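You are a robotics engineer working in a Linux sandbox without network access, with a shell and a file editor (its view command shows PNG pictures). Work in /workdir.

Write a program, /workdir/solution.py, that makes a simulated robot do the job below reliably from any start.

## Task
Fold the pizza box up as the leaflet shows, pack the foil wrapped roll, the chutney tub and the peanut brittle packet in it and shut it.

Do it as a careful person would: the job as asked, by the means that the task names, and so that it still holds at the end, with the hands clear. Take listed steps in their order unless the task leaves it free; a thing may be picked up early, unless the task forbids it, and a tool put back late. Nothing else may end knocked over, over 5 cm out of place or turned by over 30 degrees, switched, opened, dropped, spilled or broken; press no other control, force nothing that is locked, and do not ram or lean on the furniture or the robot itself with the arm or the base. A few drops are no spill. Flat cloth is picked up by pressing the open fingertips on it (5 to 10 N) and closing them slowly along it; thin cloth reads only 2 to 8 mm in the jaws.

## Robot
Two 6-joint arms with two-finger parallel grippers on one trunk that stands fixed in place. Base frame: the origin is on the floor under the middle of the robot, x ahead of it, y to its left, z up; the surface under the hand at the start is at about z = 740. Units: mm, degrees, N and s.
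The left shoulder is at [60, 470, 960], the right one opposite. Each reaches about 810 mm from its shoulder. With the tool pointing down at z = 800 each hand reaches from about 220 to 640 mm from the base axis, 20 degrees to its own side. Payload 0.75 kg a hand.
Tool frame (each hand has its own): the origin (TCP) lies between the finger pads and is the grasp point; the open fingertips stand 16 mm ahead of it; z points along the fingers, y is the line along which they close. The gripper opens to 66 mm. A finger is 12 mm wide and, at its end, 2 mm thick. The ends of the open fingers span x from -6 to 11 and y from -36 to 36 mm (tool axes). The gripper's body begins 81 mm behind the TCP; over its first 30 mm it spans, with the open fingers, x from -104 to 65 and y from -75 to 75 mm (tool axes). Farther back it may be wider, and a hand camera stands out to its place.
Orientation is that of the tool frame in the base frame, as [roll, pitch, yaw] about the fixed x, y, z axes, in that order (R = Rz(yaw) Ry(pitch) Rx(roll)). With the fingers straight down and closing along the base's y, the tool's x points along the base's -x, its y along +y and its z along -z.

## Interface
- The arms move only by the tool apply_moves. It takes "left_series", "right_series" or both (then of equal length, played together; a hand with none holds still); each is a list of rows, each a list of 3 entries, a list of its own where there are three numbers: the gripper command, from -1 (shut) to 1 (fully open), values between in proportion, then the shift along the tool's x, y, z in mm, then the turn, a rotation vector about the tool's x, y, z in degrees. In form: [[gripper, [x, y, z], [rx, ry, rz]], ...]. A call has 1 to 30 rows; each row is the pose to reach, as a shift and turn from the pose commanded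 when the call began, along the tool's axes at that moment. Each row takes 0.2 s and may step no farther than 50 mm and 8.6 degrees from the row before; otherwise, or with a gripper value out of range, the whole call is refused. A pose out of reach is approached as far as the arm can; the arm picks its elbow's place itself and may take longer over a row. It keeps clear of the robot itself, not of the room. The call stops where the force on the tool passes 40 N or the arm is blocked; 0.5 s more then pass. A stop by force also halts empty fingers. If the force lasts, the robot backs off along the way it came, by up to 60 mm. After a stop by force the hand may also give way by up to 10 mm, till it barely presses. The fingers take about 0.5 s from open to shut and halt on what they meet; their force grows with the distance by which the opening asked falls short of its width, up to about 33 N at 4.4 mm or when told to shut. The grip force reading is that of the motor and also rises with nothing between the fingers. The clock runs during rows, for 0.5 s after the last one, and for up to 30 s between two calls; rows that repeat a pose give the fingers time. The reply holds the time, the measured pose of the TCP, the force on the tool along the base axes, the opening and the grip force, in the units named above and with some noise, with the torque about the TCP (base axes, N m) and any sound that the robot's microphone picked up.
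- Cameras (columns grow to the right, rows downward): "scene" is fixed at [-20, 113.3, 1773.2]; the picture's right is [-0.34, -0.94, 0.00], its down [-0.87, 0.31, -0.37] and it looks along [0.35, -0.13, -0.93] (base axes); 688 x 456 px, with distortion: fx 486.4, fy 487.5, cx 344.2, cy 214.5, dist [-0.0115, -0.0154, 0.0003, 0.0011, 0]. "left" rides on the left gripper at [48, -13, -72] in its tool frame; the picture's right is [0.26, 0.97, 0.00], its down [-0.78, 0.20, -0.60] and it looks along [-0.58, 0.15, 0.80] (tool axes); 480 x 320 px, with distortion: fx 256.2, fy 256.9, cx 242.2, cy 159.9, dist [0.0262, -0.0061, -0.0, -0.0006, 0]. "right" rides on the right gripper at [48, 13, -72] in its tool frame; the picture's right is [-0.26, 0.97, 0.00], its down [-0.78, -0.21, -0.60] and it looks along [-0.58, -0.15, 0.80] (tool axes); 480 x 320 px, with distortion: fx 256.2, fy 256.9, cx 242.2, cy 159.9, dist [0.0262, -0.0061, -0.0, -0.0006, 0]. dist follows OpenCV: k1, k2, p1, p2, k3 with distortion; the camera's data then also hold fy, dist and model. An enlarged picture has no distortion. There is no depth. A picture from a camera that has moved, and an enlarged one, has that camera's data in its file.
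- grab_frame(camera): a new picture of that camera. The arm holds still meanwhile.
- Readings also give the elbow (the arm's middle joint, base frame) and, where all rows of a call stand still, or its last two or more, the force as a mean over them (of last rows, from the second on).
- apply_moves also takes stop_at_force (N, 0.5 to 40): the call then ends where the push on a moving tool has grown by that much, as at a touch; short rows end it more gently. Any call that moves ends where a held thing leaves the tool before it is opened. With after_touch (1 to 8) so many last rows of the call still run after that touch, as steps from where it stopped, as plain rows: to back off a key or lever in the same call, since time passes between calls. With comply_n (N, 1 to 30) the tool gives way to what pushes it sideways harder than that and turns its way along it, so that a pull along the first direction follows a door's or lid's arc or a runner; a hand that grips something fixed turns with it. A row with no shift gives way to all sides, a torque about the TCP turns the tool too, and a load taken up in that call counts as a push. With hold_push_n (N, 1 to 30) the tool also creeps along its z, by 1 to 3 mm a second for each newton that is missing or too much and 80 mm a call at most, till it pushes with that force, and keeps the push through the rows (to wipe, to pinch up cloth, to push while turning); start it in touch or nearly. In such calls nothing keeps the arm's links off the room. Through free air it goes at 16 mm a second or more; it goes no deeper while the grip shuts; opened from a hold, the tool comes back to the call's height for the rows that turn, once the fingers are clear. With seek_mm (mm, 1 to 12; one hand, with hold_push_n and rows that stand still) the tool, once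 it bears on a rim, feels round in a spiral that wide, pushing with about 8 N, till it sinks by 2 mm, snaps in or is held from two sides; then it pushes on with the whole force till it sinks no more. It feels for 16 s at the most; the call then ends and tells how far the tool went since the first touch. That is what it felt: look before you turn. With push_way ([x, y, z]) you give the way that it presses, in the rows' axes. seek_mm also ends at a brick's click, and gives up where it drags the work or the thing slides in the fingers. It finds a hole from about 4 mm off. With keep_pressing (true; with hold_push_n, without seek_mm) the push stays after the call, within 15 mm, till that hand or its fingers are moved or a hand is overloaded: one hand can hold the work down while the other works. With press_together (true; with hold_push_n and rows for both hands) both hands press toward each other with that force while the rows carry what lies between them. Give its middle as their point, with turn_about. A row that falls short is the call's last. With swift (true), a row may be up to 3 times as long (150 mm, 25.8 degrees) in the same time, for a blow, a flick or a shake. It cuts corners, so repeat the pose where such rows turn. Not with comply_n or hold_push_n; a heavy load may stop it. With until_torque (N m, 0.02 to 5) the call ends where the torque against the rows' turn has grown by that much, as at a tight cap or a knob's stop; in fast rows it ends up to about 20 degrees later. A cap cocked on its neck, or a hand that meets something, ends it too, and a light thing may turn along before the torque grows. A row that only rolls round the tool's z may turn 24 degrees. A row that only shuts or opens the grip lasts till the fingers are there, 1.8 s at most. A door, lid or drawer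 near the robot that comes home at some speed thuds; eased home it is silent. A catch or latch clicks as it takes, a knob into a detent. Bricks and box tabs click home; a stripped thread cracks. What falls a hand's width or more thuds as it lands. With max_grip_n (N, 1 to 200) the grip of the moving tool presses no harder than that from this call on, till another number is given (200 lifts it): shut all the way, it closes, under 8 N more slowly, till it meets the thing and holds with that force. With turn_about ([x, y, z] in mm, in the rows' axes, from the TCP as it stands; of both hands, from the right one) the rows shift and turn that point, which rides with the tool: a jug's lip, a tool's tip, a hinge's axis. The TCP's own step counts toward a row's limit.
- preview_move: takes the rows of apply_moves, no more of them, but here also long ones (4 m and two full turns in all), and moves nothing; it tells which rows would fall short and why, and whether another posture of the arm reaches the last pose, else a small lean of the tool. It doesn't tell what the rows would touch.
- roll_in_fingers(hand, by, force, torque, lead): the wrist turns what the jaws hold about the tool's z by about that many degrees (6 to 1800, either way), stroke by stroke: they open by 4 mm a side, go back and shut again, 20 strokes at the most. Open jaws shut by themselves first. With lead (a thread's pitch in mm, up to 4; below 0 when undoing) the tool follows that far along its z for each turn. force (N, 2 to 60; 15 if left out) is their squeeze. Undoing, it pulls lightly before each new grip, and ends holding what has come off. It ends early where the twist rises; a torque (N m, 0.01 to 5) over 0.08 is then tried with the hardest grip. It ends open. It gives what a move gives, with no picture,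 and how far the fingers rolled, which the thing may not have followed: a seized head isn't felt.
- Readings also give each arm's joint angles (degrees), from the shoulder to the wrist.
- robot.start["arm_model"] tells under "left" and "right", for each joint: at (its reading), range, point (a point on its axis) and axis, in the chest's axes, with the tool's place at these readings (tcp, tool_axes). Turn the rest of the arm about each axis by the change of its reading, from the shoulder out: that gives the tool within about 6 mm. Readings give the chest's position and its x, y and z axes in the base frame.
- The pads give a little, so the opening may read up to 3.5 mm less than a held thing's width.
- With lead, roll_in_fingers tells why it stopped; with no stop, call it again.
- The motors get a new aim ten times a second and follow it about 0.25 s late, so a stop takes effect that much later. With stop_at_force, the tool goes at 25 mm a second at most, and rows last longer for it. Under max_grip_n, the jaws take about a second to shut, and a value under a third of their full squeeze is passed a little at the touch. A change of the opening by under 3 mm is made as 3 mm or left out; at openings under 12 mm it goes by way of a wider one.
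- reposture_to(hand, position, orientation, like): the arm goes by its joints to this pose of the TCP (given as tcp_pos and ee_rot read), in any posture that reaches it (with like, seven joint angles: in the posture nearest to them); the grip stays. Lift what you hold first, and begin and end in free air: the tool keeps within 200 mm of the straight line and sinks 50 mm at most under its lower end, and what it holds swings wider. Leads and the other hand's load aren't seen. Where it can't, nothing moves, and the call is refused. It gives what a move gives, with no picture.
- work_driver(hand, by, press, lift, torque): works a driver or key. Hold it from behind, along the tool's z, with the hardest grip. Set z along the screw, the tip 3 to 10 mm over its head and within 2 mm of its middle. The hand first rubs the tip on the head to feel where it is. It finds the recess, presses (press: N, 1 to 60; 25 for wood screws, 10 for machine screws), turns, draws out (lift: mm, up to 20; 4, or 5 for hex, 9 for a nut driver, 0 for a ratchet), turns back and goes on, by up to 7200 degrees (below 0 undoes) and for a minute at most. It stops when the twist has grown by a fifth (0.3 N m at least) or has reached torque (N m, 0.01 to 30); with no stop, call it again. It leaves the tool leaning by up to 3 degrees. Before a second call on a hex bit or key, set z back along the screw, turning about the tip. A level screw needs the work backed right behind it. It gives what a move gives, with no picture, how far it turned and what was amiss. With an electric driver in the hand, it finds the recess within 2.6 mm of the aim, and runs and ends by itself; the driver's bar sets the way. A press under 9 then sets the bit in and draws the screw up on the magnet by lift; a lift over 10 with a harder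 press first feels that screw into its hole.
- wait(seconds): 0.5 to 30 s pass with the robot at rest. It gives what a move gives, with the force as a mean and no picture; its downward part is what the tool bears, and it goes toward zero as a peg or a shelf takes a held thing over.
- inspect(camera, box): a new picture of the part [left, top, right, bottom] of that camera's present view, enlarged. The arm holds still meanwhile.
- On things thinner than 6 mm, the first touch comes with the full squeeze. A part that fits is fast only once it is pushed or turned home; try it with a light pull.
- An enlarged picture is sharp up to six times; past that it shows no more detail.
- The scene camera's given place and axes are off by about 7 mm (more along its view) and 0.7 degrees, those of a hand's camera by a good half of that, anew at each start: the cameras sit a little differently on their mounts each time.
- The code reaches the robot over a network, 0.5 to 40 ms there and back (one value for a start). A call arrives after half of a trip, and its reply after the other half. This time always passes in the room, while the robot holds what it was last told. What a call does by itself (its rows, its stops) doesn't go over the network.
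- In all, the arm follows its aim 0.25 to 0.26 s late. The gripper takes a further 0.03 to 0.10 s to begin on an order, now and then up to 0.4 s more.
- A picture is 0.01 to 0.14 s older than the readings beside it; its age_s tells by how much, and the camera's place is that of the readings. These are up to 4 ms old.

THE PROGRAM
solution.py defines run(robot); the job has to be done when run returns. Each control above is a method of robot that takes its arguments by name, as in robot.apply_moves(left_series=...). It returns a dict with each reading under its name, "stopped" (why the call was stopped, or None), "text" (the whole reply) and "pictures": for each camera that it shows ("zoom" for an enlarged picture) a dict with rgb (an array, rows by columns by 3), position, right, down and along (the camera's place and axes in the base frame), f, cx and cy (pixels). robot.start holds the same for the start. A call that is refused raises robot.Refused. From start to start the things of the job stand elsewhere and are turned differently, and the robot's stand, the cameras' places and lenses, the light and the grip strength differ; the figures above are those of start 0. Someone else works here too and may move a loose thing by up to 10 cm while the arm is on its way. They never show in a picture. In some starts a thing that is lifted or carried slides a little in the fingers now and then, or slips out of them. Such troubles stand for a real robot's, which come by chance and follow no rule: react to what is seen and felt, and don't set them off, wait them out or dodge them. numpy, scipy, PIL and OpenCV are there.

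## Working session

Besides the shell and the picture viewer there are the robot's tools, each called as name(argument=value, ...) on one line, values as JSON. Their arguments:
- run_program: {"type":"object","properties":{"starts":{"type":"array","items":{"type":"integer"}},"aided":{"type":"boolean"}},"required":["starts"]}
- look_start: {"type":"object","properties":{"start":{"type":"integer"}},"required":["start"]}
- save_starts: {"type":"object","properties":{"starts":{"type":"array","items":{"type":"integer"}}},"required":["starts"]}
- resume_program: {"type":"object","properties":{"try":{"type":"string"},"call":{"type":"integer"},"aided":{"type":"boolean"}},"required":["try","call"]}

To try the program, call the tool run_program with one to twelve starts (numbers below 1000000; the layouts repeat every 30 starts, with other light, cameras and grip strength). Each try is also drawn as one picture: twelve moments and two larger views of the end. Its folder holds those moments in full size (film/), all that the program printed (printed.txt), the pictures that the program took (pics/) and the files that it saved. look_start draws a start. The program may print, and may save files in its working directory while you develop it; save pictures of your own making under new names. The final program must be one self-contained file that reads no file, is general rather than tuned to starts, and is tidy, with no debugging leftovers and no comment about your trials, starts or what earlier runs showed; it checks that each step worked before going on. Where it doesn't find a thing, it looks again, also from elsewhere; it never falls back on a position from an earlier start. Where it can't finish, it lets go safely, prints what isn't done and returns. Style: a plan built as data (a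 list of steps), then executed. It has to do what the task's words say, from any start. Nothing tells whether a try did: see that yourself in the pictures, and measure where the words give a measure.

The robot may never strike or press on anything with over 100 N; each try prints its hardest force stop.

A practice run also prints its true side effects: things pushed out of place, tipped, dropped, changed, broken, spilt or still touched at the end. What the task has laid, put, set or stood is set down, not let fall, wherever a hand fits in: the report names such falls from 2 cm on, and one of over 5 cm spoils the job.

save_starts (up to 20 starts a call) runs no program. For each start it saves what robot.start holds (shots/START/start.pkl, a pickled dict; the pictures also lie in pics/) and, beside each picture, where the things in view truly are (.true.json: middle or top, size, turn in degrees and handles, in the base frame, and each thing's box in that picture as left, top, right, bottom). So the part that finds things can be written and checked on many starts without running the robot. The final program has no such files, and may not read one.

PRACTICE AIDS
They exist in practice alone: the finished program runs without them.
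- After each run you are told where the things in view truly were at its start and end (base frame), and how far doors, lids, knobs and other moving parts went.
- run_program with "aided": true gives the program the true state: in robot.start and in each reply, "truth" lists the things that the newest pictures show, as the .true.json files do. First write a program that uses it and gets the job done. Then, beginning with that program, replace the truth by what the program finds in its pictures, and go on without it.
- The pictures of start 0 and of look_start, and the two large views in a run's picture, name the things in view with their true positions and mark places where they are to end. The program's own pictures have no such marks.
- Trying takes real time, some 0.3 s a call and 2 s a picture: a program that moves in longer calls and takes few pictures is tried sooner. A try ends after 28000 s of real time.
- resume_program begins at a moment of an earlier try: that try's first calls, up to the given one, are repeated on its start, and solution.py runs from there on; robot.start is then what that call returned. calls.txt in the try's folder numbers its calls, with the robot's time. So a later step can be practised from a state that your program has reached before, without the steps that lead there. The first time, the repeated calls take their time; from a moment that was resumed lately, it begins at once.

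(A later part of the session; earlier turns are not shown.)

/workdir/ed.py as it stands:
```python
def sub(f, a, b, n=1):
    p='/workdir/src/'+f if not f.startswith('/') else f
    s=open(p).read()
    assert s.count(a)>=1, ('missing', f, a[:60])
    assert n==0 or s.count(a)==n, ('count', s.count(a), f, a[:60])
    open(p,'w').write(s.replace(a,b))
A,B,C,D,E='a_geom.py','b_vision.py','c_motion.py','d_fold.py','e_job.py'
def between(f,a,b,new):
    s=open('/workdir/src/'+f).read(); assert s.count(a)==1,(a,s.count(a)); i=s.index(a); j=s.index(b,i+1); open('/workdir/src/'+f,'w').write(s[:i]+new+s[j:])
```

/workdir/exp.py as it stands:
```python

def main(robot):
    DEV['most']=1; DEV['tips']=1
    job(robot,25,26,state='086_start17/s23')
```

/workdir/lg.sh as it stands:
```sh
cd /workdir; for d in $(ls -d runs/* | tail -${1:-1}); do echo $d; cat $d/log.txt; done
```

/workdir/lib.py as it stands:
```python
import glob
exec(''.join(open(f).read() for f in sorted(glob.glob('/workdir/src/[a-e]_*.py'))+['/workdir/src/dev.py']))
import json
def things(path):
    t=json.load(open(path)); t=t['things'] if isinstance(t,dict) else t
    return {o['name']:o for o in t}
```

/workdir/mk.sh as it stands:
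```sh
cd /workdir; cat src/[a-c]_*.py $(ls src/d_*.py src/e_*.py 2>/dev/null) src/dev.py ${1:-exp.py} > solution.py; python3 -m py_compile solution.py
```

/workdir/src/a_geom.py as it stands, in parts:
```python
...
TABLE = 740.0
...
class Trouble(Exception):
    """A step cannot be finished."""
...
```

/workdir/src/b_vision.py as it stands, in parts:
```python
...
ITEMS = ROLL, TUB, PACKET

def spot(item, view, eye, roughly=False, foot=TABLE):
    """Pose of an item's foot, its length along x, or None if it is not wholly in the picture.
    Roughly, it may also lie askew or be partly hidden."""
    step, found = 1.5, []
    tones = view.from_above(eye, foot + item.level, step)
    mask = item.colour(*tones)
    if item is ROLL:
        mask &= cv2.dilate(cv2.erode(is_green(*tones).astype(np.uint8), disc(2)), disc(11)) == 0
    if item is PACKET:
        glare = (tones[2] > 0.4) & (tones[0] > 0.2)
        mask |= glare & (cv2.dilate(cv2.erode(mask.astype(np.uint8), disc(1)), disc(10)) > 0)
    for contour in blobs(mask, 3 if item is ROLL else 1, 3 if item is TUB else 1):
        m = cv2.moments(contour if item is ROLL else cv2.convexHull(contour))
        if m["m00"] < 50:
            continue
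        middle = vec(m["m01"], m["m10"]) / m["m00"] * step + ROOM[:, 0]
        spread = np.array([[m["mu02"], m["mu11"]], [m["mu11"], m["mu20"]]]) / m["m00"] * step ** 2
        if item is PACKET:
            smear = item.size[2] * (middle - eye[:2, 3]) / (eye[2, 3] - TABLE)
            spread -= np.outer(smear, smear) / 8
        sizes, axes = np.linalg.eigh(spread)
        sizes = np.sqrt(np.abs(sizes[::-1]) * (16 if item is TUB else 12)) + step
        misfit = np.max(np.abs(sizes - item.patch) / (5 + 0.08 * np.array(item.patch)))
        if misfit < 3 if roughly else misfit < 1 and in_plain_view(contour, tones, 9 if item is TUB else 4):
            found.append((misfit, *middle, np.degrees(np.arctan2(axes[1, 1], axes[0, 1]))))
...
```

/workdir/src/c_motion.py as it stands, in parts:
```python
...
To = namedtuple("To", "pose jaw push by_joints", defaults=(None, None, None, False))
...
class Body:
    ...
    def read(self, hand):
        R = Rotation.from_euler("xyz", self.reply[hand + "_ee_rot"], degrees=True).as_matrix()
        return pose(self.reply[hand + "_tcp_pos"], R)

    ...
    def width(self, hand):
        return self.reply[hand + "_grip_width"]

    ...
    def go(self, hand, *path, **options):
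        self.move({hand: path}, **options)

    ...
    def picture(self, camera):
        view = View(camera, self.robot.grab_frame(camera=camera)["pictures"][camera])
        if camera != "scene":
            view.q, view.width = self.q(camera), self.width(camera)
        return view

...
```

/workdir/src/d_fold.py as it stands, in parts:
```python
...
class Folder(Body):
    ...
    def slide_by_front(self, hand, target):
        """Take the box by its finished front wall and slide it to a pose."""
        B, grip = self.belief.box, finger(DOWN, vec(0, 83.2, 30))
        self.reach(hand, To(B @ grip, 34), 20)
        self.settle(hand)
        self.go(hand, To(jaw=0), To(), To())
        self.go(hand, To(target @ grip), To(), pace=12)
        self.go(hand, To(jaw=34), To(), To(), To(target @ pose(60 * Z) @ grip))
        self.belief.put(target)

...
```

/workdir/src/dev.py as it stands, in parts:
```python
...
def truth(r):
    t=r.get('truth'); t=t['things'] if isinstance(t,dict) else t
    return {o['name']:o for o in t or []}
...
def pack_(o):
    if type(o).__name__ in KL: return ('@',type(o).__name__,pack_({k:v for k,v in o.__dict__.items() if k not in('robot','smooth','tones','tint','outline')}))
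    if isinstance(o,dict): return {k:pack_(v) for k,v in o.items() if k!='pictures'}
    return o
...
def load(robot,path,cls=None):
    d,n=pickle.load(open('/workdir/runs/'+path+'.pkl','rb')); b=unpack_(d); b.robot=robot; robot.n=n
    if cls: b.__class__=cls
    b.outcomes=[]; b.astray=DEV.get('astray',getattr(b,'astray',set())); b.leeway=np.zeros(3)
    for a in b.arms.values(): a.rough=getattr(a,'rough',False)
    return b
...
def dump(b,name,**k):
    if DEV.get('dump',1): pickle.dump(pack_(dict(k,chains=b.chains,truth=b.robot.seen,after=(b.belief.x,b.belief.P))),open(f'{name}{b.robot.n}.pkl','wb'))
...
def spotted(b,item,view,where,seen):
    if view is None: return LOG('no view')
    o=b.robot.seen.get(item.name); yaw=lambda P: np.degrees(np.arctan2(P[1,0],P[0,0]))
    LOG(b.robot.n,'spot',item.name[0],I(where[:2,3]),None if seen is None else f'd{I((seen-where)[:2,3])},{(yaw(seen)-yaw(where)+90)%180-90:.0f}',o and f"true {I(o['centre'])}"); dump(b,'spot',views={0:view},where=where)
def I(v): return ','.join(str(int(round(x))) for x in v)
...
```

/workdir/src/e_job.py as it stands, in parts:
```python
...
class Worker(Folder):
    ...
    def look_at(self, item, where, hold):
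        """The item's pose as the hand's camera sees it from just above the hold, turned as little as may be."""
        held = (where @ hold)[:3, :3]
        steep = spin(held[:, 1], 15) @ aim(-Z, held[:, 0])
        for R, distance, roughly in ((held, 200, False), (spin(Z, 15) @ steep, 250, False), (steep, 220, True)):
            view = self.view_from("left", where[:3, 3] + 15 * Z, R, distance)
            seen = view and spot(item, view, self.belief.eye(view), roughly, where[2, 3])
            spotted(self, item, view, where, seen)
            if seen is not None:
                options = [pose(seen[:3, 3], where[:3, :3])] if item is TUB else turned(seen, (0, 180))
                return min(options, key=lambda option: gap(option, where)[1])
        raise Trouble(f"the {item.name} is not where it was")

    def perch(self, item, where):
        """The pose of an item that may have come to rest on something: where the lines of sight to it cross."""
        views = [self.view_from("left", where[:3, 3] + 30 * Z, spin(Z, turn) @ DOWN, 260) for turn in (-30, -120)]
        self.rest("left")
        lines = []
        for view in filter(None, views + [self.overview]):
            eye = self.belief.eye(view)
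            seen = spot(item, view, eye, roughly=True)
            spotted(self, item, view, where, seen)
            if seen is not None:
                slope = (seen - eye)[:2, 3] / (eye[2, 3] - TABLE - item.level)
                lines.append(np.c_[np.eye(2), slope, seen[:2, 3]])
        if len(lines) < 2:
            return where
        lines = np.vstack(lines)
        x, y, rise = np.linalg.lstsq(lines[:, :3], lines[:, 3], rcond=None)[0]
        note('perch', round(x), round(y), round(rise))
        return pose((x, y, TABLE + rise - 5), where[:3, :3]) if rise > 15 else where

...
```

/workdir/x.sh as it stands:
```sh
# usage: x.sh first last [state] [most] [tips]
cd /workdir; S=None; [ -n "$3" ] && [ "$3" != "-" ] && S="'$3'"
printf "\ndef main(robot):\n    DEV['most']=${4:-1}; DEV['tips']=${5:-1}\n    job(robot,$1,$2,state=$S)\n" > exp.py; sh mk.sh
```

```bash
cd /workdir && python3 - <<'EOF'
s=open('src/dev.py').read()
s=s.replace("    if isinstance(o,dict): return {k:pack_(v)","    if isinstance(o,set): return {i.name for i in o}\n    if isinstance(o,dict): return {k:pack_(v)")
s=s.replace("b.astray=DEV.get('astray',getattr(b,'astray',set()));","b.astray={i for i in ITEMS if i.name in DEV.get('astray',getattr(b,'astray',set()))};")
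open('src/dev.py','w').write(s)
EOF
printf "\ndef main(robot):\n    DEV['most']=4; DEV['tips']=1; DEV['astray']={ROLL.name}\n    job(robot,22,22,state='080_start6/s20_2')\n" > exp.py; sh mk.sh
```

```text
(no output)
```

resume_program(try="080_start6", call=721, aided=true)

```text
start 6: the program ran to its end; ended at 1680 s after 59 calls; force stops 0; side effects: none; picture: runs/093_start6/film.png
truly, at the start (base frame, mm): pizza box middle [445.0, -153.0, 741.0], turned 171.0 degrees; foil wrapped roll middle [532.0, 95.0, 752.0], turned 56.0 degrees; pizza box inside top [445.0, -154.0, 743.0], turned 171.0 degrees; chutney tub middle [352.0, 74.0, 752.0], turned -47.0 degrees; peanut brittle packet middle [390.0, 207.0, 749.0], turned -50.0 degrees; pizza box right side middle [339.0, -137.0, 741.0], turned to -0.0 degrees (shut 90.0, open 0.0); pizza box right front ear middle [356.0, -25.0, 741.0], turned to -0.0 degrees (shut 90.0, open 0.0); pizza box right back ear middle [322.0, -247.0, 741.0], turned to 0.0 degrees (shut 90.0, open 0.0); pizza box front wall middle [462.0, -42.0, 741.0], turned to -0.0 degrees (shut 90.0, open 0.0); pizza box back wall middle [428.0, -264.0, 741.0], turned to -0.0 degrees (shut 90.0, open 0.0); pizza box wall top middle [466.0, -13.0, 741.0], turned to -0.0 degrees (shut 90.0, open 0.0); pizza box inner wall middle [471.0, 15.0, 741.0], turned to -0.0 degrees (shut 90.0, open 0.0); pizza box left side middle [551.0, -169.0, 741.0], turned to -0.0 degrees (shut 90.0, open 0.0); pizza box right lid wing middle [316.0, -358.0, 741.0], turned to 0.0 degrees (shut 90.0, open 0.0); pizza box left front ear middle [568.0, -58.0, 741.0], turned to -0.0 degrees (shut 90.0, open 0.0); pizza box left back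 ear middle [534.0, -279.0, 741.0], turned to 0.0 degrees (shut 90.0, open 0.0)
truly, at the end (base frame, mm): pizza box middle [370.0, 43.0, 741.0], turned -179.0 degrees; foil wrapped roll middle [368.0, 4.0, 761.0], turned 0.0 degrees; pizza box inside top [370.0, 42.0, 743.0], turned -179.0 degrees; chutney tub middle [293.0, 216.0, 752.0], turned -47.0 degrees; peanut brittle packet middle [391.0, 227.0, 749.0], turned -91.0 degrees; pizza box lid flap middle [374.0, -219.0, 883.0], turned to 56.7 degrees (shut 90.0, open 0.0); pizza box wall top middle [369.0, 127.0, 793.0], turned to 74.5 degrees (shut 90.0, open 0.0); pizza box right front ear middle [316.0, 126.0, 768.0], turned to 89.6 degrees (shut 90.0, open 0.0); pizza box front wall middle [369.0, 130.0, 767.0], turned to 89.7 degrees (shut 90.0, open 0.0); pizza box right lid wing middle [296.0, -146.0, 833.0], turned to 89.5 degrees (shut 90.0, open 0.0)
truly, parts that move: pizza box right side turns from 90 (shut) to 0 (open) degrees: -0 at the start, -0 to 88.8 on the way, 88.7 at the end; pizza box right front ear turns from 90 (shut) to 0 (open) degrees: -0 at the start, -0 to 89.6 on the way, 89.6 at the end; pizza box right back ear turns from 90 (shut) to 0 (open) degrees: 0 at the start, 0 to 86 on the way, 85.6 at the end; pizza box front wall turns from 90 (shut) to 0 (open) degrees: -0 at the start, -0 to 89.8 on the way, 89.7 at the end; pizza box back wall turns from 90 (shut) to 0 (open) degrees: -0 at the start, -0 to 36.2 on the way, 31.6 at the end; pizza box wall top turns from 90 (shut) to 0 (open) degrees: -0 at the start, -0 to 76.2 on the way, 74.5 at the end; pizza box inner wall turns from 90 (shut) to 0 (open) degrees: -0 at the start, -0 to 104.4 on the way, 104.4 at the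 end; pizza box left side turns from 90 (shut) to 0 (open) degrees: -0 at the start, -0 to 88.5 on the way, 88.5 at the end
```

```bash
cd /workdir && sh lg.sh; ls runs/093_start6; cat tmp/mask.py | head -20
```

```text
runs/093_start6
== 22.1 pack the foil wrapped roll (call 721, 0s)
732 look 56 373,76,-4 e1,-1,-1 ns=90 fs=90 front=91/90 top=90/76 inner=90/103 back=36 lid=7 nfe=90/90 ffe=90 nbe=84 fbe=83 fw=94 nw=92 flap=58/57
742 look 53 371,42,-0 e1,-1,-1 nw=92/90
754 spot f 402,56 d-1,2,0 true 397,63,761
754 spot f 402,56 d-8,0,-0 true 397,63,761
754 spot f 402,56 d-2,7,0 true 397,63,761
perch 397 61 11
757 spot f 402,56 None true 397,63,761
760 spot f 402,56 None true 397,63,761
763 spot f 402,56 d-5,7,1 true 397,63,761
768 took l 16,30,5 34,15,5 e -1,1,-1 w 23.0 6.9 | 370,43,741 1 t0 ns=89 fs=88 front=90 top=74 inner=104 back=32 lid=4 nfe=90 ffe=90 nbe=86 fbe=84 
770 down l -1,-28,8 -1,-51,8 e -1,1,0 w 23.0 6.7 | 
775 look 56 371,42,0 e1,-1,-1
DONE call 780
END sim 1680.0 real 41 cpu 2
calls.pkl
calls.txt
film
film.png
log.txt
look732.pkl
look742.pkl
look775.pkl
pics
printed.txt
s22.pkl
s23.pkl
solution.py
spot754.pkl
spot757.pkl
spot760.pkl
spot763.pkl
import sys; sys.path.insert(0,'/workdir')
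from lib import *
ims=[]
for f in sys.argv[1:]:
    d=unpack_(pickle.load(open('runs/'+f+'.pkl','rb'))); v=d['views'][0]
    t=v.tones.transpose(2,0,1); im=v.rgb[...,::-1].copy(); m=is_pale(*t)
    o=im.copy(); o[m]=(0,0,255)
    w=cv2.applyColorMap(np.clip(t[0]*170,0,255).astype(np.uint8),cv2.COLORMAP_JET)
    ims.append(np.hstack([cv2.resize(x,(480,320)) for x in (im,o,w)]))
cv2.imwrite('tmp/a.png',np.vstack(ims))
```

View /workdir/runs/093_start6/film.png

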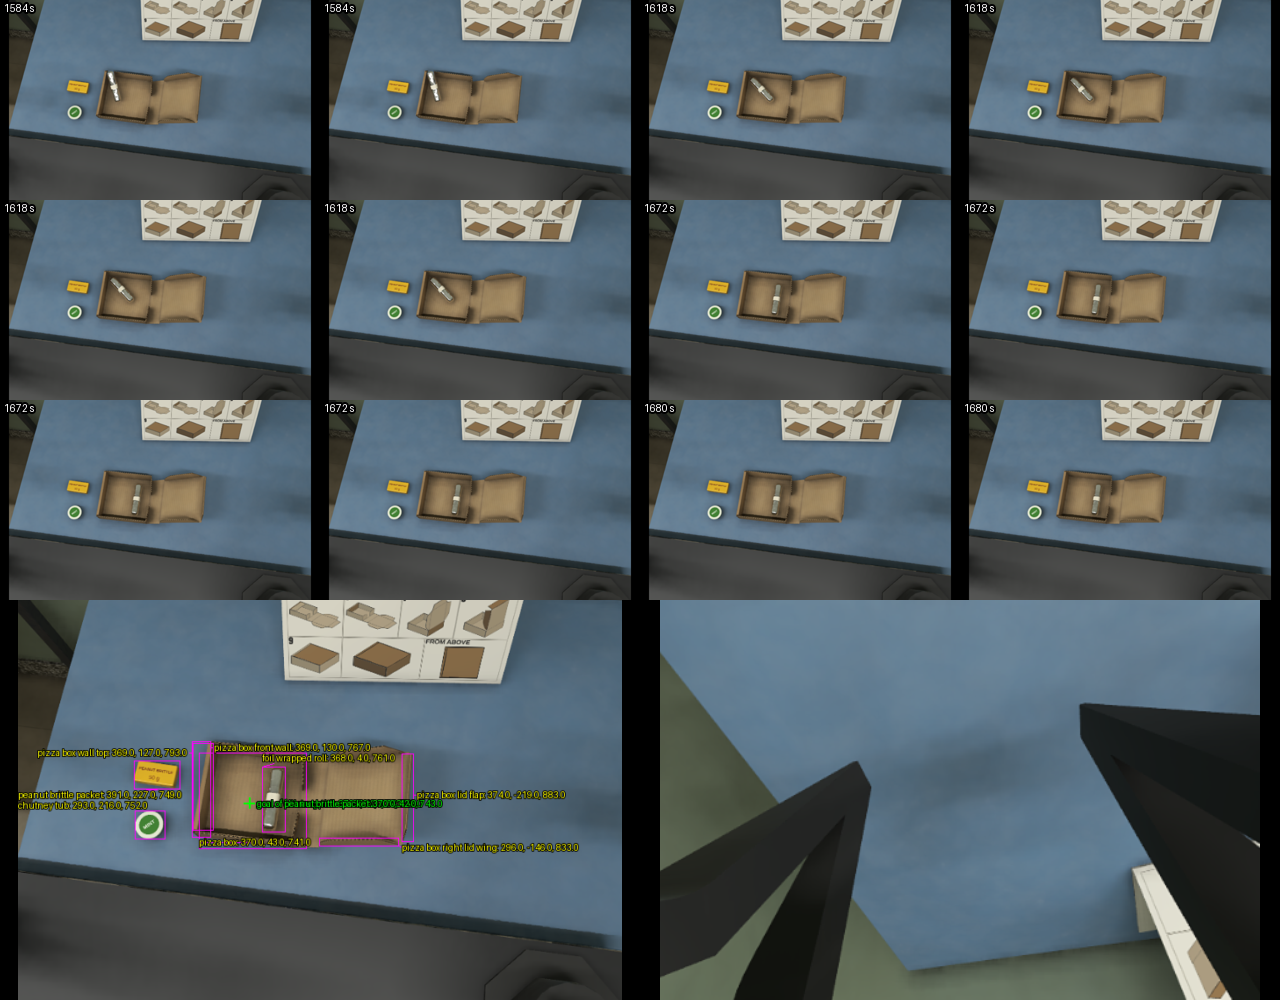

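```bash
cd /workdir && printf "\ndef main(robot):\n    DEV['most']=4; DEV['tips']=1; DEV['astray']={ROLL.name}; BERTHS['lid']=Berth(-220,(350,371,398),(32,42,85))\n    job(robot,22,22,state='080_start6/s20_2')\n" > exp.py; sh mk.sh
```

```text
(no output)
```

resume_program(try="080_start6", call=721, aided=true)

```text
start 6: the program ran to its end; ended at 1672 s after 54 calls; force stops 0; side effects: none; picture: runs/094_start6/film.png
truly, at the start (base frame, mm): pizza box middle [445.0, -153.0, 741.0], turned 171.0 degrees; foil wrapped roll middle [532.0, 95.0, 752.0], turned 56.0 degrees; pizza box inside top [445.0, -154.0, 743.0], turned 171.0 degrees; chutney tub middle [352.0, 74.0, 752.0], turned -47.0 degrees; peanut brittle packet middle [390.0, 207.0, 749.0], turned -50.0 degrees; pizza box right side middle [339.0, -137.0, 741.0], turned to -0.0 degrees (shut 90.0, open 0.0); pizza box right front ear middle [356.0, -25.0, 741.0], turned to -0.0 degrees (shut 90.0, open 0.0); pizza box right back ear middle [322.0, -247.0, 741.0], turned to 0.0 degrees (shut 90.0, open 0.0); pizza box front wall middle [462.0, -42.0, 741.0], turned to -0.0 degrees (shut 90.0, open 0.0); pizza box back wall middle [428.0, -264.0, 741.0], turned to -0.0 degrees (shut 90.0, open 0.0); pizza box wall top middle [466.0, -13.0, 741.0], turned to -0.0 degrees (shut 90.0, open 0.0); pizza box inner wall middle [471.0, 15.0, 741.0], turned to -0.0 degrees (shut 90.0, open 0.0); pizza box left side middle [551.0, -169.0, 741.0], turned to -0.0 degrees (shut 90.0, open 0.0); pizza box right lid wing middle [316.0, -358.0, 741.0], turned to 0.0 degrees (shut 90.0, open 0.0); pizza box left front ear middle [568.0, -58.0, 741.0], turned to -0.0 degrees (shut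 90.0, open 0.0); pizza box left back ear middle [534.0, -279.0, 741.0], turned to 0.0 degrees (shut 90.0, open 0.0)
truly, at the end (base frame, mm): pizza box middle [370.0, 76.0, 741.0], turned 176.0 degrees; foil wrapped roll middle [376.0, 34.0, 761.0], turned -5.0 degrees; pizza box inside top [370.0, 74.0, 743.0], turned 176.0 degrees; chutney tub middle [293.0, 216.0, 752.0], turned -47.0 degrees; peanut brittle packet middle [391.0, 227.0, 749.0], turned -91.0 degrees; pizza box lid flap middle [352.0, -186.0, 883.0], turned to 56.7 degrees (shut 90.0, open 0.0); pizza box wall top middle [376.0, 159.0, 793.0], turned to 76.2 degrees (shut 90.0, open 0.0); pizza box right front ear middle [323.0, 163.0, 768.0], turned to 89.6 degrees (shut 90.0, open 0.0); pizza box front wall middle [376.0, 163.0, 767.0], turned to 89.6 degrees (shut 90.0, open 0.0); pizza box inner wall middle [375.0, 156.0, 769.0], turned to 102.8 degrees (shut 90.0, open 0.0)
truly, parts that move: pizza box right side turns from 90 (shut) to 0 (open) degrees: -0 at the start, -0 to 88.8 on the way, 88.8 at the end; pizza box right front ear turns from 90 (shut) to 0 (open) degrees: -0 at the start, -0 to 89.6 on the way, 89.6 at the end; pizza box right back ear turns from 90 (shut) to 0 (open) degrees: 0 at the start, 0 to 86 on the way, 85.6 at the end; pizza box front wall turns from 90 (shut) to 0 (open) degrees: -0 at the start, -0 to 89.7 on the way, 89.6 at the end; pizza box back wall turns from 90 (shut) to 0 (open) degrees: -0 at the start, -0 to 36.2 on the way, 31.7 at the end; pizza box wall top turns from 90 (shut) to 0 (open) degrees: -0 at the start, -0 to 76.2 on the way, 76.2 at the end; pizza box inner wall turns from 90 (shut) to 0 (open) degrees: -0 at the start, -0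 to 102.8 on the way, 102.8 at the end; pizza box left side turns from 90 (shut) to 0 (open) degrees: -0 at the start, -0 to 88.5 on the way, 88.5 at the end
```

```bash
cd /workdir && sh lg.sh
```

```text
runs/094_start6
== 22.1 pack the foil wrapped roll (call 721, 0s)
732 look 56 371,75,-5 e1,-1,-1 ns=90 fs=90 front=91/90 top=90/76 inner=90/103 back=36 lid=7 nfe=90/90 ffe=90 nbe=84 fbe=83 fw=94 nw=92 flap=58/57
744 spot f 401,86 d-1,2,0 true 396,93,761
744 spot f 401,86 d-7,2,1 true 396,93,761
744 spot f 401,86 d-2,7,1 true 396,93,761
perch 396 91 8
747 spot f 401,86 None true 396,93,761
750 spot f 401,86 None true 396,93,761
753 spot f 401,86 d-8,2,1 true 396,93,761
759 took l 27,7,5 11,24,5 e -1,0,-1 w 23.0 6.7 | 370,76,741 -4 t0 ns=89 fs=88 front=90 top=76 inner=103 back=32 lid=4 nfe=90 nbe=86 fbe=84 fw=92 
764 down l 3,-53,10 3,-30,10 e 3,-2,2 w 23.0 7.1 | 
770 look 57 371,75,-5 e1,-1,-1
DONE call 775
END sim 1671.6 real 38 cpu 2
```

```bash
cd /workdir && grep -nE "^(69[0-9]|7[0-3][0-9]) |^STOP 7|^== 20.[12]" runs/080_start6/log.txt | head -20; sed -n '700,735p' runs/094_start6/calls.txt | cut -c1-120; cat tmp/calls.py
```

```text
187:692 look 94 23 370,42,-1 e1,-1,-1 top=90/76 inner=90/103 back=19/18 lid=3/4 nbe=84/86 fbe=83/84
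188:696 pushed r 25,-73,195 -25,-73,195 e 0,-1,-2 w 50.2 0.1 | lid=16 
189:704 look 93 93 371,42,-1 e2,-1,-1 back=36 lid=6
190:== 20.1 pack the foil wrapped roll (call 704, 1548s)
191:709 spot f 533,203 None true 535,207,752
192:712 spot f 533,203 d2,5,0 true 535,207,752
193:716 took l 163,150,4 162,185,4 e 0,0,-2 w 34.8 6.1 | back=37 fbe=84 
194:STOP 717 stopped in row 18 (left hand): the held thing left the tool; the commanded pose is now the measured one
196:721 look 66 341,19,10 e1,0,-1 nw=92/90
197:== 20.2 pack the foil wrapped roll (call 721, 1584s)
198:734 look 62 372,42,-1 e2,-1,-1
700 1538.7 s apply_moves
701 1540.4 s apply_moves
702 1541.5 s apply_moves
703 1548.3 s apply_moves
704 1548.3 s inspect
705 1548.5 s grab_frame
706 1555.2 s apply_moves
707 1556.9 s apply_moves
708 1557.8 s apply_moves
709 1557.8 s grab_frame
710 1559.6 s apply_moves
711 1560.4 s apply_moves
712 1560.4 s grab_frame
713 1562.0 s apply_moves
714 1562.7 s apply_moves
715 1564.0 s apply_moves
716 1566.9 s apply_moves
717 1571.6 s apply_moves
718 1574.0 s apply_moves
719 1581.0 s apply_moves
720 1583.5 s apply_moves
721 1583.9 s inspect
722 1585.1 s reposture_to
723 1589.2 s apply_moves
724 1590.7 s apply_moves
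725 1591.4 s apply_moves
726 1592.2 s apply_moves
727 1592.9 s apply_moves
728 1595.0 s apply_moves
729 1596.8 s apply_moves
730 1599.5 s apply_moves
731 1602.7 s apply_moves
732 1602.7 s inspect
733 1602.8 s grab_frame
734 1605.8 s apply_moves
735 1606.5 s apply_moves
import sys; sys.path.insert(0,'/workdir')
from lib import *
calls=pickle.load(open(glob.glob(f'runs/{sys.argv[1]}/calls.pkl')[0],'rb')); h=sys.argv[2]
for n in range(int(sys.argv[3]),int(sys.argv[4])+1):
    name,kw,r=calls[n-1]
    if h+'_tcp_pos' in r: print(n,name[:5],len(kw.get(h+'_series',[])),r[h+'_tcp_pos'],r[h+'_ee_rot'],'F',r[h+'_contact_force'],'w',r[h+'_grip_width'],r[h+'_grip_force'],(r.get('stopped') or '')[:30])
```

```bash
cd /workdir && python3 tmp/calls.py 094_start6 left 1 12; python3 - <<'EOF'
import sys; sys.path.insert(0,'/workdir')
from lib import *
calls=pickle.load(open('runs/094_start6/calls.pkl','rb'))
for n in range(0,11):
    T=truth(calls[n][2]); 
    print(n+722, [(k[:10],o['centre'],o.get('yaw')) for k,o in T.items() if k in('pizza box','foil wrapped roll')])
EOF
python3 tmp/calls.py 080_start6 left 716 734
```

```text
1 repos 0 [266.1, 499.1, 997.7] [-179.6, -0.2, -179.8] F [-5.6, -1.3, -4.5] w 64.8 0.0 
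2 apply 15 [325.1, 100.7, 899.4] [-179.8, -0.5, -169.9] F [-5.4, 7.6, -0.1] w 32.9 0.1 
3 apply 4 [326.0, 96.5, 792.7] [-178.9, -0.1, -170.0] F [1.9, -5.5, 11.5] w 32.4 0.2 
4 apply 1 [327.7, 105.6, 783.0] [179.4, -0.5, -169.5] F [-0.1, -1.4, 2.8] w 32.6 0.0 
5 apply 1 [330.5, 104.3, 787.0] [179.6, -0.3, -169.2] F [0.1, 0.3, -6.8] w 32.9 0.1 
6 apply 1 [328.9, 103.3, 787.1] [-179.7, -0.4, -169.4] F [7.3, -10.2, -6.1] w 32.9 0.0 
7 apply 3 [327.8, 103.1, 787.4] [-179.8, -0.3, -169.5] F [1.6, -1.3, -5.1] w 0.0 17.8 
8 apply 6 [371.7, 126.2, 787.6] [-179.6, -0.3, -179.8] F [-7.9, 7.2, 2.6] w 0.0 18.0 
9 apply 6 [373.2, 125.3, 846.3] [-179.7, -0.4, -179.9] F [1.0, -1.8, -7.4] w 34.1 0.0 
10 apply 13 [269.3, 499.2, 999.3] [-179.5, -0.1, -180.0] F [5.6, 0.7, 1.2] w 66.0 0.2 
722 [('pizza box', [369.0, 43.0, 741.0], 180.0), ('foil wrapp', [401.0, 88.0, 786.0], 23.0)]
723 [('pizza box', [369.0, 43.0, 741.0], 180.0), ('foil wrapp', [401.0, 88.0, 786.0], 23.0)]
724 [('pizza box', [369.0, 43.0, 742.0], 180.0), ('foil wrapp', [401.0, 89.0, 786.0], 23.0)]
725 [('pizza box', [367.0, 55.0, 741.0], 176.0), ('foil wrapp', [399.0, 99.0, 786.0], 20.0)]
726 [('pizza box', [366.0, 57.0, 741.0], 175.0), ('foil wrapp', [399.0, 100.0, 786.0], 19.0)]
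727 [('pizza box', [366.0, 57.0, 741.0], 175.0), ('foil wrapp', [399.0, 100.0, 786.0], 19.0)]
728 [('pizza box', [366.0, 57.0, 741.0], 175.0), ('foil wrapp', [399.0, 100.0, 786.0], 19.0)]
729 [('pizza box', [367.0, 58.0, 741.0], 175.0), ('foil wrapp', [400.0, 101.0, 785.0], 19.0)]
730 [('pizza box', [370.0, 76.0, 741.0], 176.0), ('foil wrapp', [396.0, 93.0, 761.0], 40.0)]
731 [('pizza box', [370.0, 76.0, 741.0], 176.0), ('foil wrapp', [396.0, 93.0, 761.0], 40.0)]
732 [('pizza box', [370.0, 76.0, 741.0], 176.0), ('foil wrapp', [396.0, 93.0, 761.0], 40.0)]
716 apply 3 [532.5, 208.4, 761.7] [-180.0, 0.0, 1.0] F [0.9, 0.0, 4.6] w 34.8 6.1 
717 apply 27 [425.1, 72.2, 831.5] [-179.8, -0.1, 0.0] F [1.9, 0.3, 0.1] w 13.0 0.0 stopped in row 18 (left hand):
718 apply 8 [424.8, 71.5, 898.9] [-179.6, 0.1, 0.0] F [2.3, -2.0, -5.0] w 24.7 0.0 
719 apply 30 [340.9, 456.3, 1012.0] [-179.3, -0.1, 144.5] F [7.9, -0.7, 1.9] w 58.8 0.0 
720 apply 7 [268.1, 498.4, 998.0] [-179.5, -0.4, 179.8] F [6.8, 1.2, 2.8] w 65.8 0.0 
722 repos 0 [268.0, 498.8, 997.9] [-179.5, -0.4, 179.9] F [5.3, 0.6, -0.5] w 65.8 0.0 
723 apply 15 [324.3, 101.4, 899.3] [-180.0, -0.5, -170.1] F [-6.0, 7.3, 0.1] w 35.8 0.0 
724 apply 4 [326.0, 102.8, 786.1] [179.9, -0.4, -169.5] F [0.3, -1.3, 3.8] w 35.8 0.0 
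725 apply 1 [328.0, 100.5, 786.8] [-179.9, -0.3, -169.6] F [-5.4, 8.1, 2.0] w 35.8 0.1 
726 apply 1 [327.7, 101.7, 787.7] [-179.9, -0.3, -169.7] F [7.1, -9.3, -6.1] w 35.8 0.2 
727 apply 3 [327.3, 103.3, 788.5] [-179.9, -0.1, -169.6] F [4.0, -5.9, 0.6] w 8.6 20.0 
728 apply 5 [372.5, 127.9, 788.5] [-180.0, -0.3, 179.9] F [-7.4, 8.1, 3.0] w 8.6 19.5 
729 apply 1 [374.3, 127.0, 788.2] [-179.9, -0.3, 179.7] F [-7.1, 7.3, 3.3] w 8.6 19.7 
730 apply 1 [374.5, 126.9, 788.1] [-179.9, -0.2, 179.9] F [5.6, -5.4, 9.2] w 8.6 20.1 
731 apply 1 [374.4, 126.9, 788.1] [-179.8, 0.0, -179.9] F [5.6, -5.6, 8.3] w 8.6 19.8 
732 apply 5 [373.1, 126.8, 845.9] [-179.6, -0.2, -179.6] F [1.0, -0.8, -7.2] w 33.6 0.1 
733 apply 13 [269.3, 498.3, 998.4] [-179.4, -0.2, 179.7] F [6.3, 0.2, 1.1] w 65.5 0.1 
```

```bash
cd /workdir && python3 - <<'EOF'
from ed import *
sub(D, '''        self.go(hand, To(jaw=0), To(), To())
        self.go(hand, To(target @ grip), To(), pace=12)''', '''        self.go(hand, To(jaw=0), To(), To())
        if self.width(hand) < 4:
            raise Trouble("the fingers missed the front wall")
        self.go(hand, To(target @ grip), To(), pace=12)''')
EOF
printf "\ndef main(robot):\n    DEV['most']=4; DEV['tips']=1; DEV['astray']={ROLL.name}\n    w=load(robot,'080_start6/s20_2',Worker); w.look(shift=40); LOG(attempt(w,PLAN[22]))\n" > exp.py; sh mk.sh
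```

```text
(no output)
```

resume_program(try="080_start6", call=721, aided=true)

```text
start 6: the program ran to its end; ended at 1760 s after 102 calls; force stops 0; side effects: snack roll was dropped, not set down; foil wrapped roll was let fall 9 cm into its place; picture: runs/095_start6/film.png
truly, at the start (base frame, mm): pizza box middle [445.0, -153.0, 741.0], turned 171.0 degrees; foil wrapped roll middle [532.0, 95.0, 752.0], turned 56.0 degrees; pizza box inside top [445.0, -154.0, 743.0], turned 171.0 degrees; chutney tub middle [352.0, 74.0, 752.0], turned -47.0 degrees; peanut brittle packet middle [390.0, 207.0, 749.0], turned -50.0 degrees; pizza box right side middle [339.0, -137.0, 741.0], turned to -0.0 degrees (shut 90.0, open 0.0); pizza box right front ear middle [356.0, -25.0, 741.0], turned to -0.0 degrees (shut 90.0, open 0.0); pizza box right back ear middle [322.0, -247.0, 741.0], turned to 0.0 degrees (shut 90.0, open 0.0); pizza box front wall middle [462.0, -42.0, 741.0], turned to -0.0 degrees (shut 90.0, open 0.0); pizza box back wall middle [428.0, -264.0, 741.0], turned to -0.0 degrees (shut 90.0, open 0.0); pizza box wall top middle [466.0, -13.0, 741.0], turned to -0.0 degrees (shut 90.0, open 0.0); pizza box inner wall middle [471.0, 15.0, 741.0], turned to -0.0 degrees (shut 90.0, open 0.0); pizza box left side middle [551.0, -169.0, 741.0], turned to -0.0 degrees (shut 90.0, open 0.0); pizza box right lid wing middle [316.0, -358.0, 741.0], turned to 0.0 degrees (shut 90.0, open 0.0); pizza box left front ear middle [568.0, -58.0, 741.0], turned to -0.0 degrees (shut 90.0, open 0.0); pizza box left back ear middle [534.0, -279.0, 741.0], turned to 0.0 degrees (shut 90.0, open 0.0)
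truly, at the end (base frame, mm): pizza box middle [369.0, 43.0, 741.0], turned 180.0 degrees; foil wrapped roll middle [401.0, 88.0, 786.0], turned 23.0 degrees; pizza box inside top [369.0, 41.0, 743.0], turned 180.0 degrees; chutney tub middle [293.0, 216.0, 752.0], turned -47.0 degrees; peanut brittle packet middle [391.0, 227.0, 749.0], turned -91.0 degrees; pizza box lid flap middle [368.0, -204.0, 900.0], turned to 56.7 degrees (shut 90.0, open 0.0); pizza box wall top middle [370.0, 127.0, 793.0], turned to 76.2 degrees (shut 90.0, open 0.0); pizza box right front ear middle [317.0, 127.0, 768.0], turned to 89.6 degrees (shut 90.0, open 0.0); pizza box front wall middle [370.0, 130.0, 767.0], turned to 89.6 degrees (shut 90.0, open 0.0)
truly, parts that move: pizza box right side turns from 90 (shut) to 0 (open) degrees: -0 at the start, -0 to 88.8 on the way, 88.8 at the end; pizza box right front ear turns from 90 (shut) to 0 (open) degrees: -0 at the start, -0 to 89.6 on the way, 89.6 at the end; pizza box right back ear turns from 90 (shut) to 0 (open) degrees: 0 at the start, 0 to 86 on the way, 86 at the end; pizza box front wall turns from 90 (shut) to 0 (open) degrees: -0 at the start, -0 to 89.6 on the way, 89.6 at the end; pizza box back wall turns from 90 (shut) to 0 (open) degrees: -0 at the start, -0 to 36.2 on the way, 36.2 at the end; pizza box wall top turns from 90 (shut) to 0 (open) degrees: -0 at the start, -0 to 76.2 on the way, 76.2 at the end; pizza box inner wall turns from 90 (shut) to 0 (open) degrees: -0 at the start, -0 to 102.8 on the way, 102.8 at the end; pizza box left side turns from 90 (shut) to 0 (open) degrees: -0 at the start, -0 to 88.5 on the way, 88.5 at the end
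```

```bash
cd /workdir && sh lg.sh
```

```text
runs/095_start6
722 look 93 371,42,-1 e2,-1,-1 ns=90/89 fs=90 front=91/90 top=90/76 inner=90/103 back=36 lid=7 nfe=90/90 ffe=90 nbe=84 fbe=83 fw=94 nw=92 flap=58/57
== 22.1 pack the foil wrapped roll (call 722, 0s)
735 spot f 431,69 d-7,16,13 true 401,88,786
735 spot f 431,69 d-239,-178,83 true 401,88,786
735 spot f 431,69 d-19,26,22 true 401,88,786
perch 368 78 152
739 spot f 368,78 None true 401,88,786
742 spot f 368,78 None true 401,88,786
745 spot f 368,78 d-90,44,88 true 401,88,786
TROUBLE 745 the foil wrapped roll has been moved
748 look 92 371,42,-1 e2,-1,-1
== 22.2 pack the foil wrapped roll (call 748, 1629s)
760 spot f 430,68 d-7,16,12 true 401,88,786
760 spot f 430,68 d-239,-178,84 true 401,88,786
760 spot f 430,68 d-19,27,22 true 401,88,786
perch 367 77 152
764 spot f 367,77 None true 401,88,786
767 spot f 367,77 None true 401,88,786
770 spot f 367,77 None true 401,88,786
TROUBLE 770 the foil wrapped roll is not where it was
773 look 92 371,42,-1 e2,-1,-1
== 22.3 pack the foil wrapped roll (call 773, 1672s)
785 spot f 431,68 d-8,16,13 true 401,88,786
785 spot f 431,68 d-240,-180,85 true 401,88,786
785 spot f 431,68 d-19,27,22 true 401,88,786
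perch 368 77 153
789 spot f 368,77 None true 401,88,786
792 spot f 368,77 None true 401,88,786
795 spot f 368,77 None true 401,88,786
TROUBLE 795 the foil wrapped roll is not where it was
798 look 93 371,42,-1 e2,-1,-1
== 22.4 pack the foil wrapped roll (call 798, 1716s)
810 spot f 431,68 d-8,16,12 true 401,88,786
810 spot f 431,68 d-240,-180,84 true 401,88,786
810 spot f 431,68 d-19,26,22 true 401,88,786
perch 368 77 153
814 spot f 368,77 None true 401,88,786
817 spot f 368,77 None true 401,88,786
820 spot f 368,77 None true 401,88,786
TROUBLE 820 the foil wrapped roll is not where it was
823 look 92 371,42,-1 e2,-1,-1
== 22.5 pack the foil wrapped roll (call 823, 1760s)
enough
END sim 1759.6 real 65 cpu 5
```

```bash
cd /workdir && ls runs/095_start6/pics | head -12; cat mont.py | head -12; python3 - <<'EOF'
import sys; sys.path.insert(0,'/workdir')
from lib import *
fs=sorted(glob.glob('runs/095_start6/pics/*.png'))
ims=[]
for f in fs[:9]:
    im=cv2.imread(f); ims.append(cv2.resize(im,(420,280))); print(f, im.shape)
cv2.imwrite('tmp/a.png',np.vstack([np.hstack(ims[i:i+3]) for i in (0,3,6)]))
EOF
```

```text
785_zoom.json
785_zoom.png
786_zoom.json
786_zoom.png
787_scene.json
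787_scene.png
791_left.json
791_left.png
795_left.json
795_left.png
798_left.json
798_left.png
import sys,glob,cv2,numpy as np
# usage: mont.py run cols width idx...
run=glob.glob(f'/workdir/runs/{sys.argv[1]}*')[0]; cols=int(sys.argv[2]); W=int(sys.argv[3])
fs=sorted(glob.glob(run+'/pics/*.png'))
sel=sys.argv[4:]
if sel and sel[0] in('zoom','left','right','scene'):
    fs=[f for f in fs if f.endswith(sel[0]+'.png')]
    if len(sel)>1: fs=fs[slice(*[int(x) if x else None for x in sel[1].split(':')])]
elif sel: fs=[f for i in sel for f in fs if int(f.split('/')[-1].split('_')[0])==int(i)]
H=W*2//3; ims=[]
for f in fs:
    im=cv2.imread(f); k=min(W/im.shape[1],H/im.shape[0]); im=cv2.resize(im,None,fx=k,fy=k,interpolation=cv2.INTER_AREA if k<1 else cv2.INTER_CUBIC)
runs/095_start6/pics/785_zoom.png (452, 688, 3)
runs/095_start6/pics/786_zoom.png (452, 688, 3)
runs/095_start6/pics/787_scene.png (456, 688, 3)
runs/095_start6/pics/791_left.png (320, 480, 3)
runs/095_start6/pics/795_left.png (320, 480, 3)
runs/095_start6/pics/798_left.png (320, 480, 3)
runs/095_start6/pics/803_left.png (320, 480, 3)
runs/095_start6/pics/806_left.png (320, 480, 3)
runs/095_start6/pics/809_left.png (320, 480, 3)
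```

View /workdir/tmp/a.png

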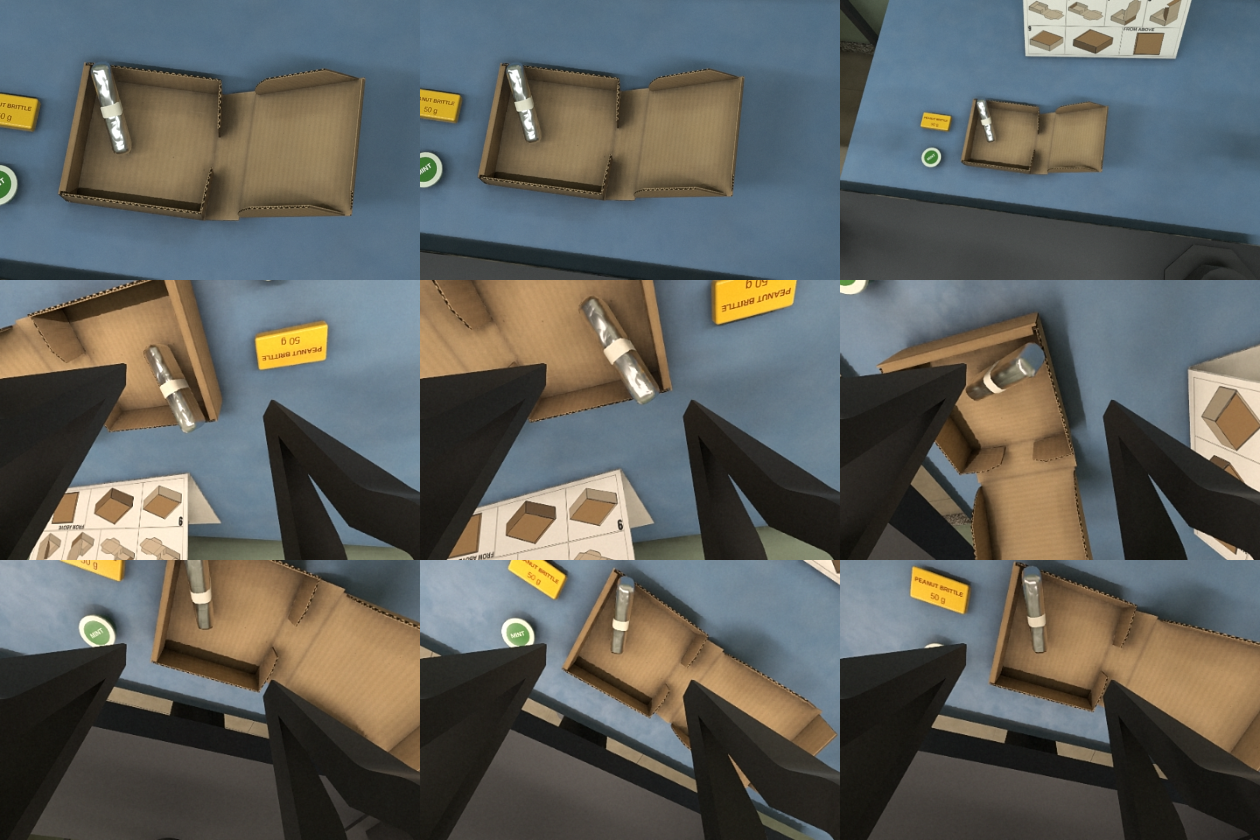

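```bash
cd /workdir && python3 - <<'EOF'
from ed import *
sub(B, '''def spot(item, view, eye, roughly=False, foot=TABLE):
    """Pose of an item's foot, its length along x, or None if it is not wholly in the picture.
    Roughly, it may also lie askew or be partly hidden."""
    step, found = 1.5, []
''', '''def spot(item, view, eye, roughly=False, near=None):
    """Pose of an item's foot, its length along x, or None if it is not wholly in the picture. Roughly, it may also
    lie askew or be partly hidden. near: a pose at whose height and in whose neighbourhood alone it is sought."""
    step, found, foot = 1.5, [], TABLE if near is None else near[2, 3]
''')
sub(B, '''        spread = np.array([[m["mu02"]''', '''        if near is not None and np.linalg.norm(middle - near[:2, 3]) > 70:
            continue
        spread = np.array([[m["mu02"]''')
sub(E, "roughly, where[2, 3])", "roughly, where)")
sub(E, '''            seen = spot(item, view, eye, roughly=True)
            spotted''', '''            seen = spot(item, view, eye, roughly=True, near=where)
            spotted''')
s=open('src/dev.py').read()
s=s.replace("dump(b,'spot',views={0:view},where=where)","DEV['ns']=DEV.get('ns',0)+1; dump(b,f'spot{DEV[\"ns\"]}_',views={0:view},where=where)")
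open('src/dev.py','w').write(s)
EOF
printf "\ndef main(robot):\n    DEV['most']=2; DEV['tips']=1; DEV['astray']={ROLL.name}\n    w=load(robot,'080_start6/s20_2',Worker); w.look(shift=40); LOG(attempt(w,PLAN[22]))\n" > exp.py; sh mk.sh
```

```text
(no output)
```

resume_program(try="080_start6", call=721, aided=true)

```text
start 6: the program ran to its end; ended at 1694 s after 71 calls; force stops 0; side effects: none; picture: runs/096_start6/film.png
truly, at the start (base frame, mm): pizza box middle [445.0, -153.0, 741.0], turned 171.0 degrees; foil wrapped roll middle [532.0, 95.0, 752.0], turned 56.0 degrees; pizza box inside top [445.0, -154.0, 743.0], turned 171.0 degrees; chutney tub middle [352.0, 74.0, 752.0], turned -47.0 degrees; peanut brittle packet middle [390.0, 207.0, 749.0], turned -50.0 degrees; pizza box right side middle [339.0, -137.0, 741.0], turned to -0.0 degrees (shut 90.0, open 0.0); pizza box right front ear middle [356.0, -25.0, 741.0], turned to -0.0 degrees (shut 90.0, open 0.0); pizza box right back ear middle [322.0, -247.0, 741.0], turned to 0.0 degrees (shut 90.0, open 0.0); pizza box front wall middle [462.0, -42.0, 741.0], turned to -0.0 degrees (shut 90.0, open 0.0); pizza box back wall middle [428.0, -264.0, 741.0], turned to -0.0 degrees (shut 90.0, open 0.0); pizza box wall top middle [466.0, -13.0, 741.0], turned to -0.0 degrees (shut 90.0, open 0.0); pizza box inner wall middle [471.0, 15.0, 741.0], turned to -0.0 degrees (shut 90.0, open 0.0); pizza box left side middle [551.0, -169.0, 741.0], turned to -0.0 degrees (shut 90.0, open 0.0); pizza box right lid wing middle [316.0, -358.0, 741.0], turned to 0.0 degrees (shut 90.0, open 0.0); pizza box left front ear middle [568.0, -58.0, 741.0], turned to -0.0 degrees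 (shut 90.0, open 0.0); pizza box left back ear middle [534.0, -279.0, 741.0], turned to 0.0 degrees (shut 90.0, open 0.0)
truly, at the end (base frame, mm): pizza box middle [370.0, 43.0, 741.0], turned 180.0 degrees; foil wrapped roll middle [362.0, 3.0, 761.0], turned -1.0 degrees; pizza box inside top [370.0, 41.0, 743.0], turned 180.0 degrees; chutney tub middle [293.0, 216.0, 752.0], turned -47.0 degrees; peanut brittle packet middle [391.0, 227.0, 749.0], turned -91.0 degrees; pizza box lid flap middle [367.0, -204.0, 900.0], turned to 56.7 degrees (shut 90.0, open 0.0); pizza box wall top middle [370.0, 127.0, 793.0], turned to 76.2 degrees (shut 90.0, open 0.0); pizza box right front ear middle [317.0, 127.0, 768.0], turned to 89.6 degrees (shut 90.0, open 0.0)
truly, parts that move: pizza box right side turns from 90 (shut) to 0 (open) degrees: -0 at the start, -0 to 88.8 on the way, 88.8 at the end; pizza box right front ear turns from 90 (shut) to 0 (open) degrees: -0 at the start, -0 to 89.6 on the way, 89.6 at the end; pizza box right back ear turns from 90 (shut) to 0 (open) degrees: 0 at the start, 0 to 86 on the way, 86 at the end; pizza box front wall turns from 90 (shut) to 0 (open) degrees: -0 at the start, -0 to 89.6 on the way, 89.6 at the end; pizza box back wall turns from 90 (shut) to 0 (open) degrees: -0 at the start, -0 to 36.2 on the way, 36.1 at the end; pizza box wall top turns from 90 (shut) to 0 (open) degrees: -0 at the start, -0 to 76.2 on the way, 76.2 at the end; pizza box inner wall turns from 90 (shut) to 0 (open) degrees: -0 at the start, -0 to 102.8 on the way, 102.8 at the end; pizza box left side turns from 90 (shut) to 0 (open) degrees: -0 at the start, -0 to 88.5 on the way, 88.5 at the end
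```

```bash
cd /workdir && sh lg.sh
```

```text
runs/096_start6
722 look 93 371,42,-1 e2,-1,-1 ns=90/89 fs=90 front=91/90 top=90/76 inner=90/103 back=36 lid=7 nfe=90/90 ffe=90 nbe=84 fbe=83 fw=94 nw=92 flap=58/57
== 22.1 pack the foil wrapped roll (call 722, 0s)
735 spot f 432,69 d-8,15,13 true 401,88,786
735 spot f 432,69 None true 401,88,786
735 spot f 432,69 d-20,26,22 true 401,88,786
perch 405 88 36
738 spot f 405,88 None true 401,88,786
741 spot f 405,88 None true 401,88,786
744 spot f 405,88 d4,3,20 true 401,88,786
747 took l 31,61,41 40,40,36 e -1,0,-3 w 23.5 4.9 | 370,43,741 0 t0 ns=89 fs=88 front=90 top=76 inner=103 back=36 lid=5 nfe=90 nbe=86 fbe=84 fw=93 
752 down l 114,180,14 115,157,9 e -1,0,2 w 23.3 3.7 | 
== 22.2 pack the foil wrapped roll (call 756, 1637s)
765 spot f 485,204 None true 479,209,758
768 spot f 485,204 None true 479,209,758
771 spot f 485,204 d4,2,2 true 479,209,758
776 took l 114,156,4 113,179,4 e -2,2,-2 w 23.3 5.6 | 
781 down l -2,-52,8 -1,-28,8 e -2,0,0 w 23.3 5.8 | nw=90 
787 look 94 371,42,-1 e1,-1,-1
None
END sim 1693.8 real 47 cpu 3
```

```bash
cd /workdir; sh x.sh 0 26 - 9
```

```text
(no output)
```

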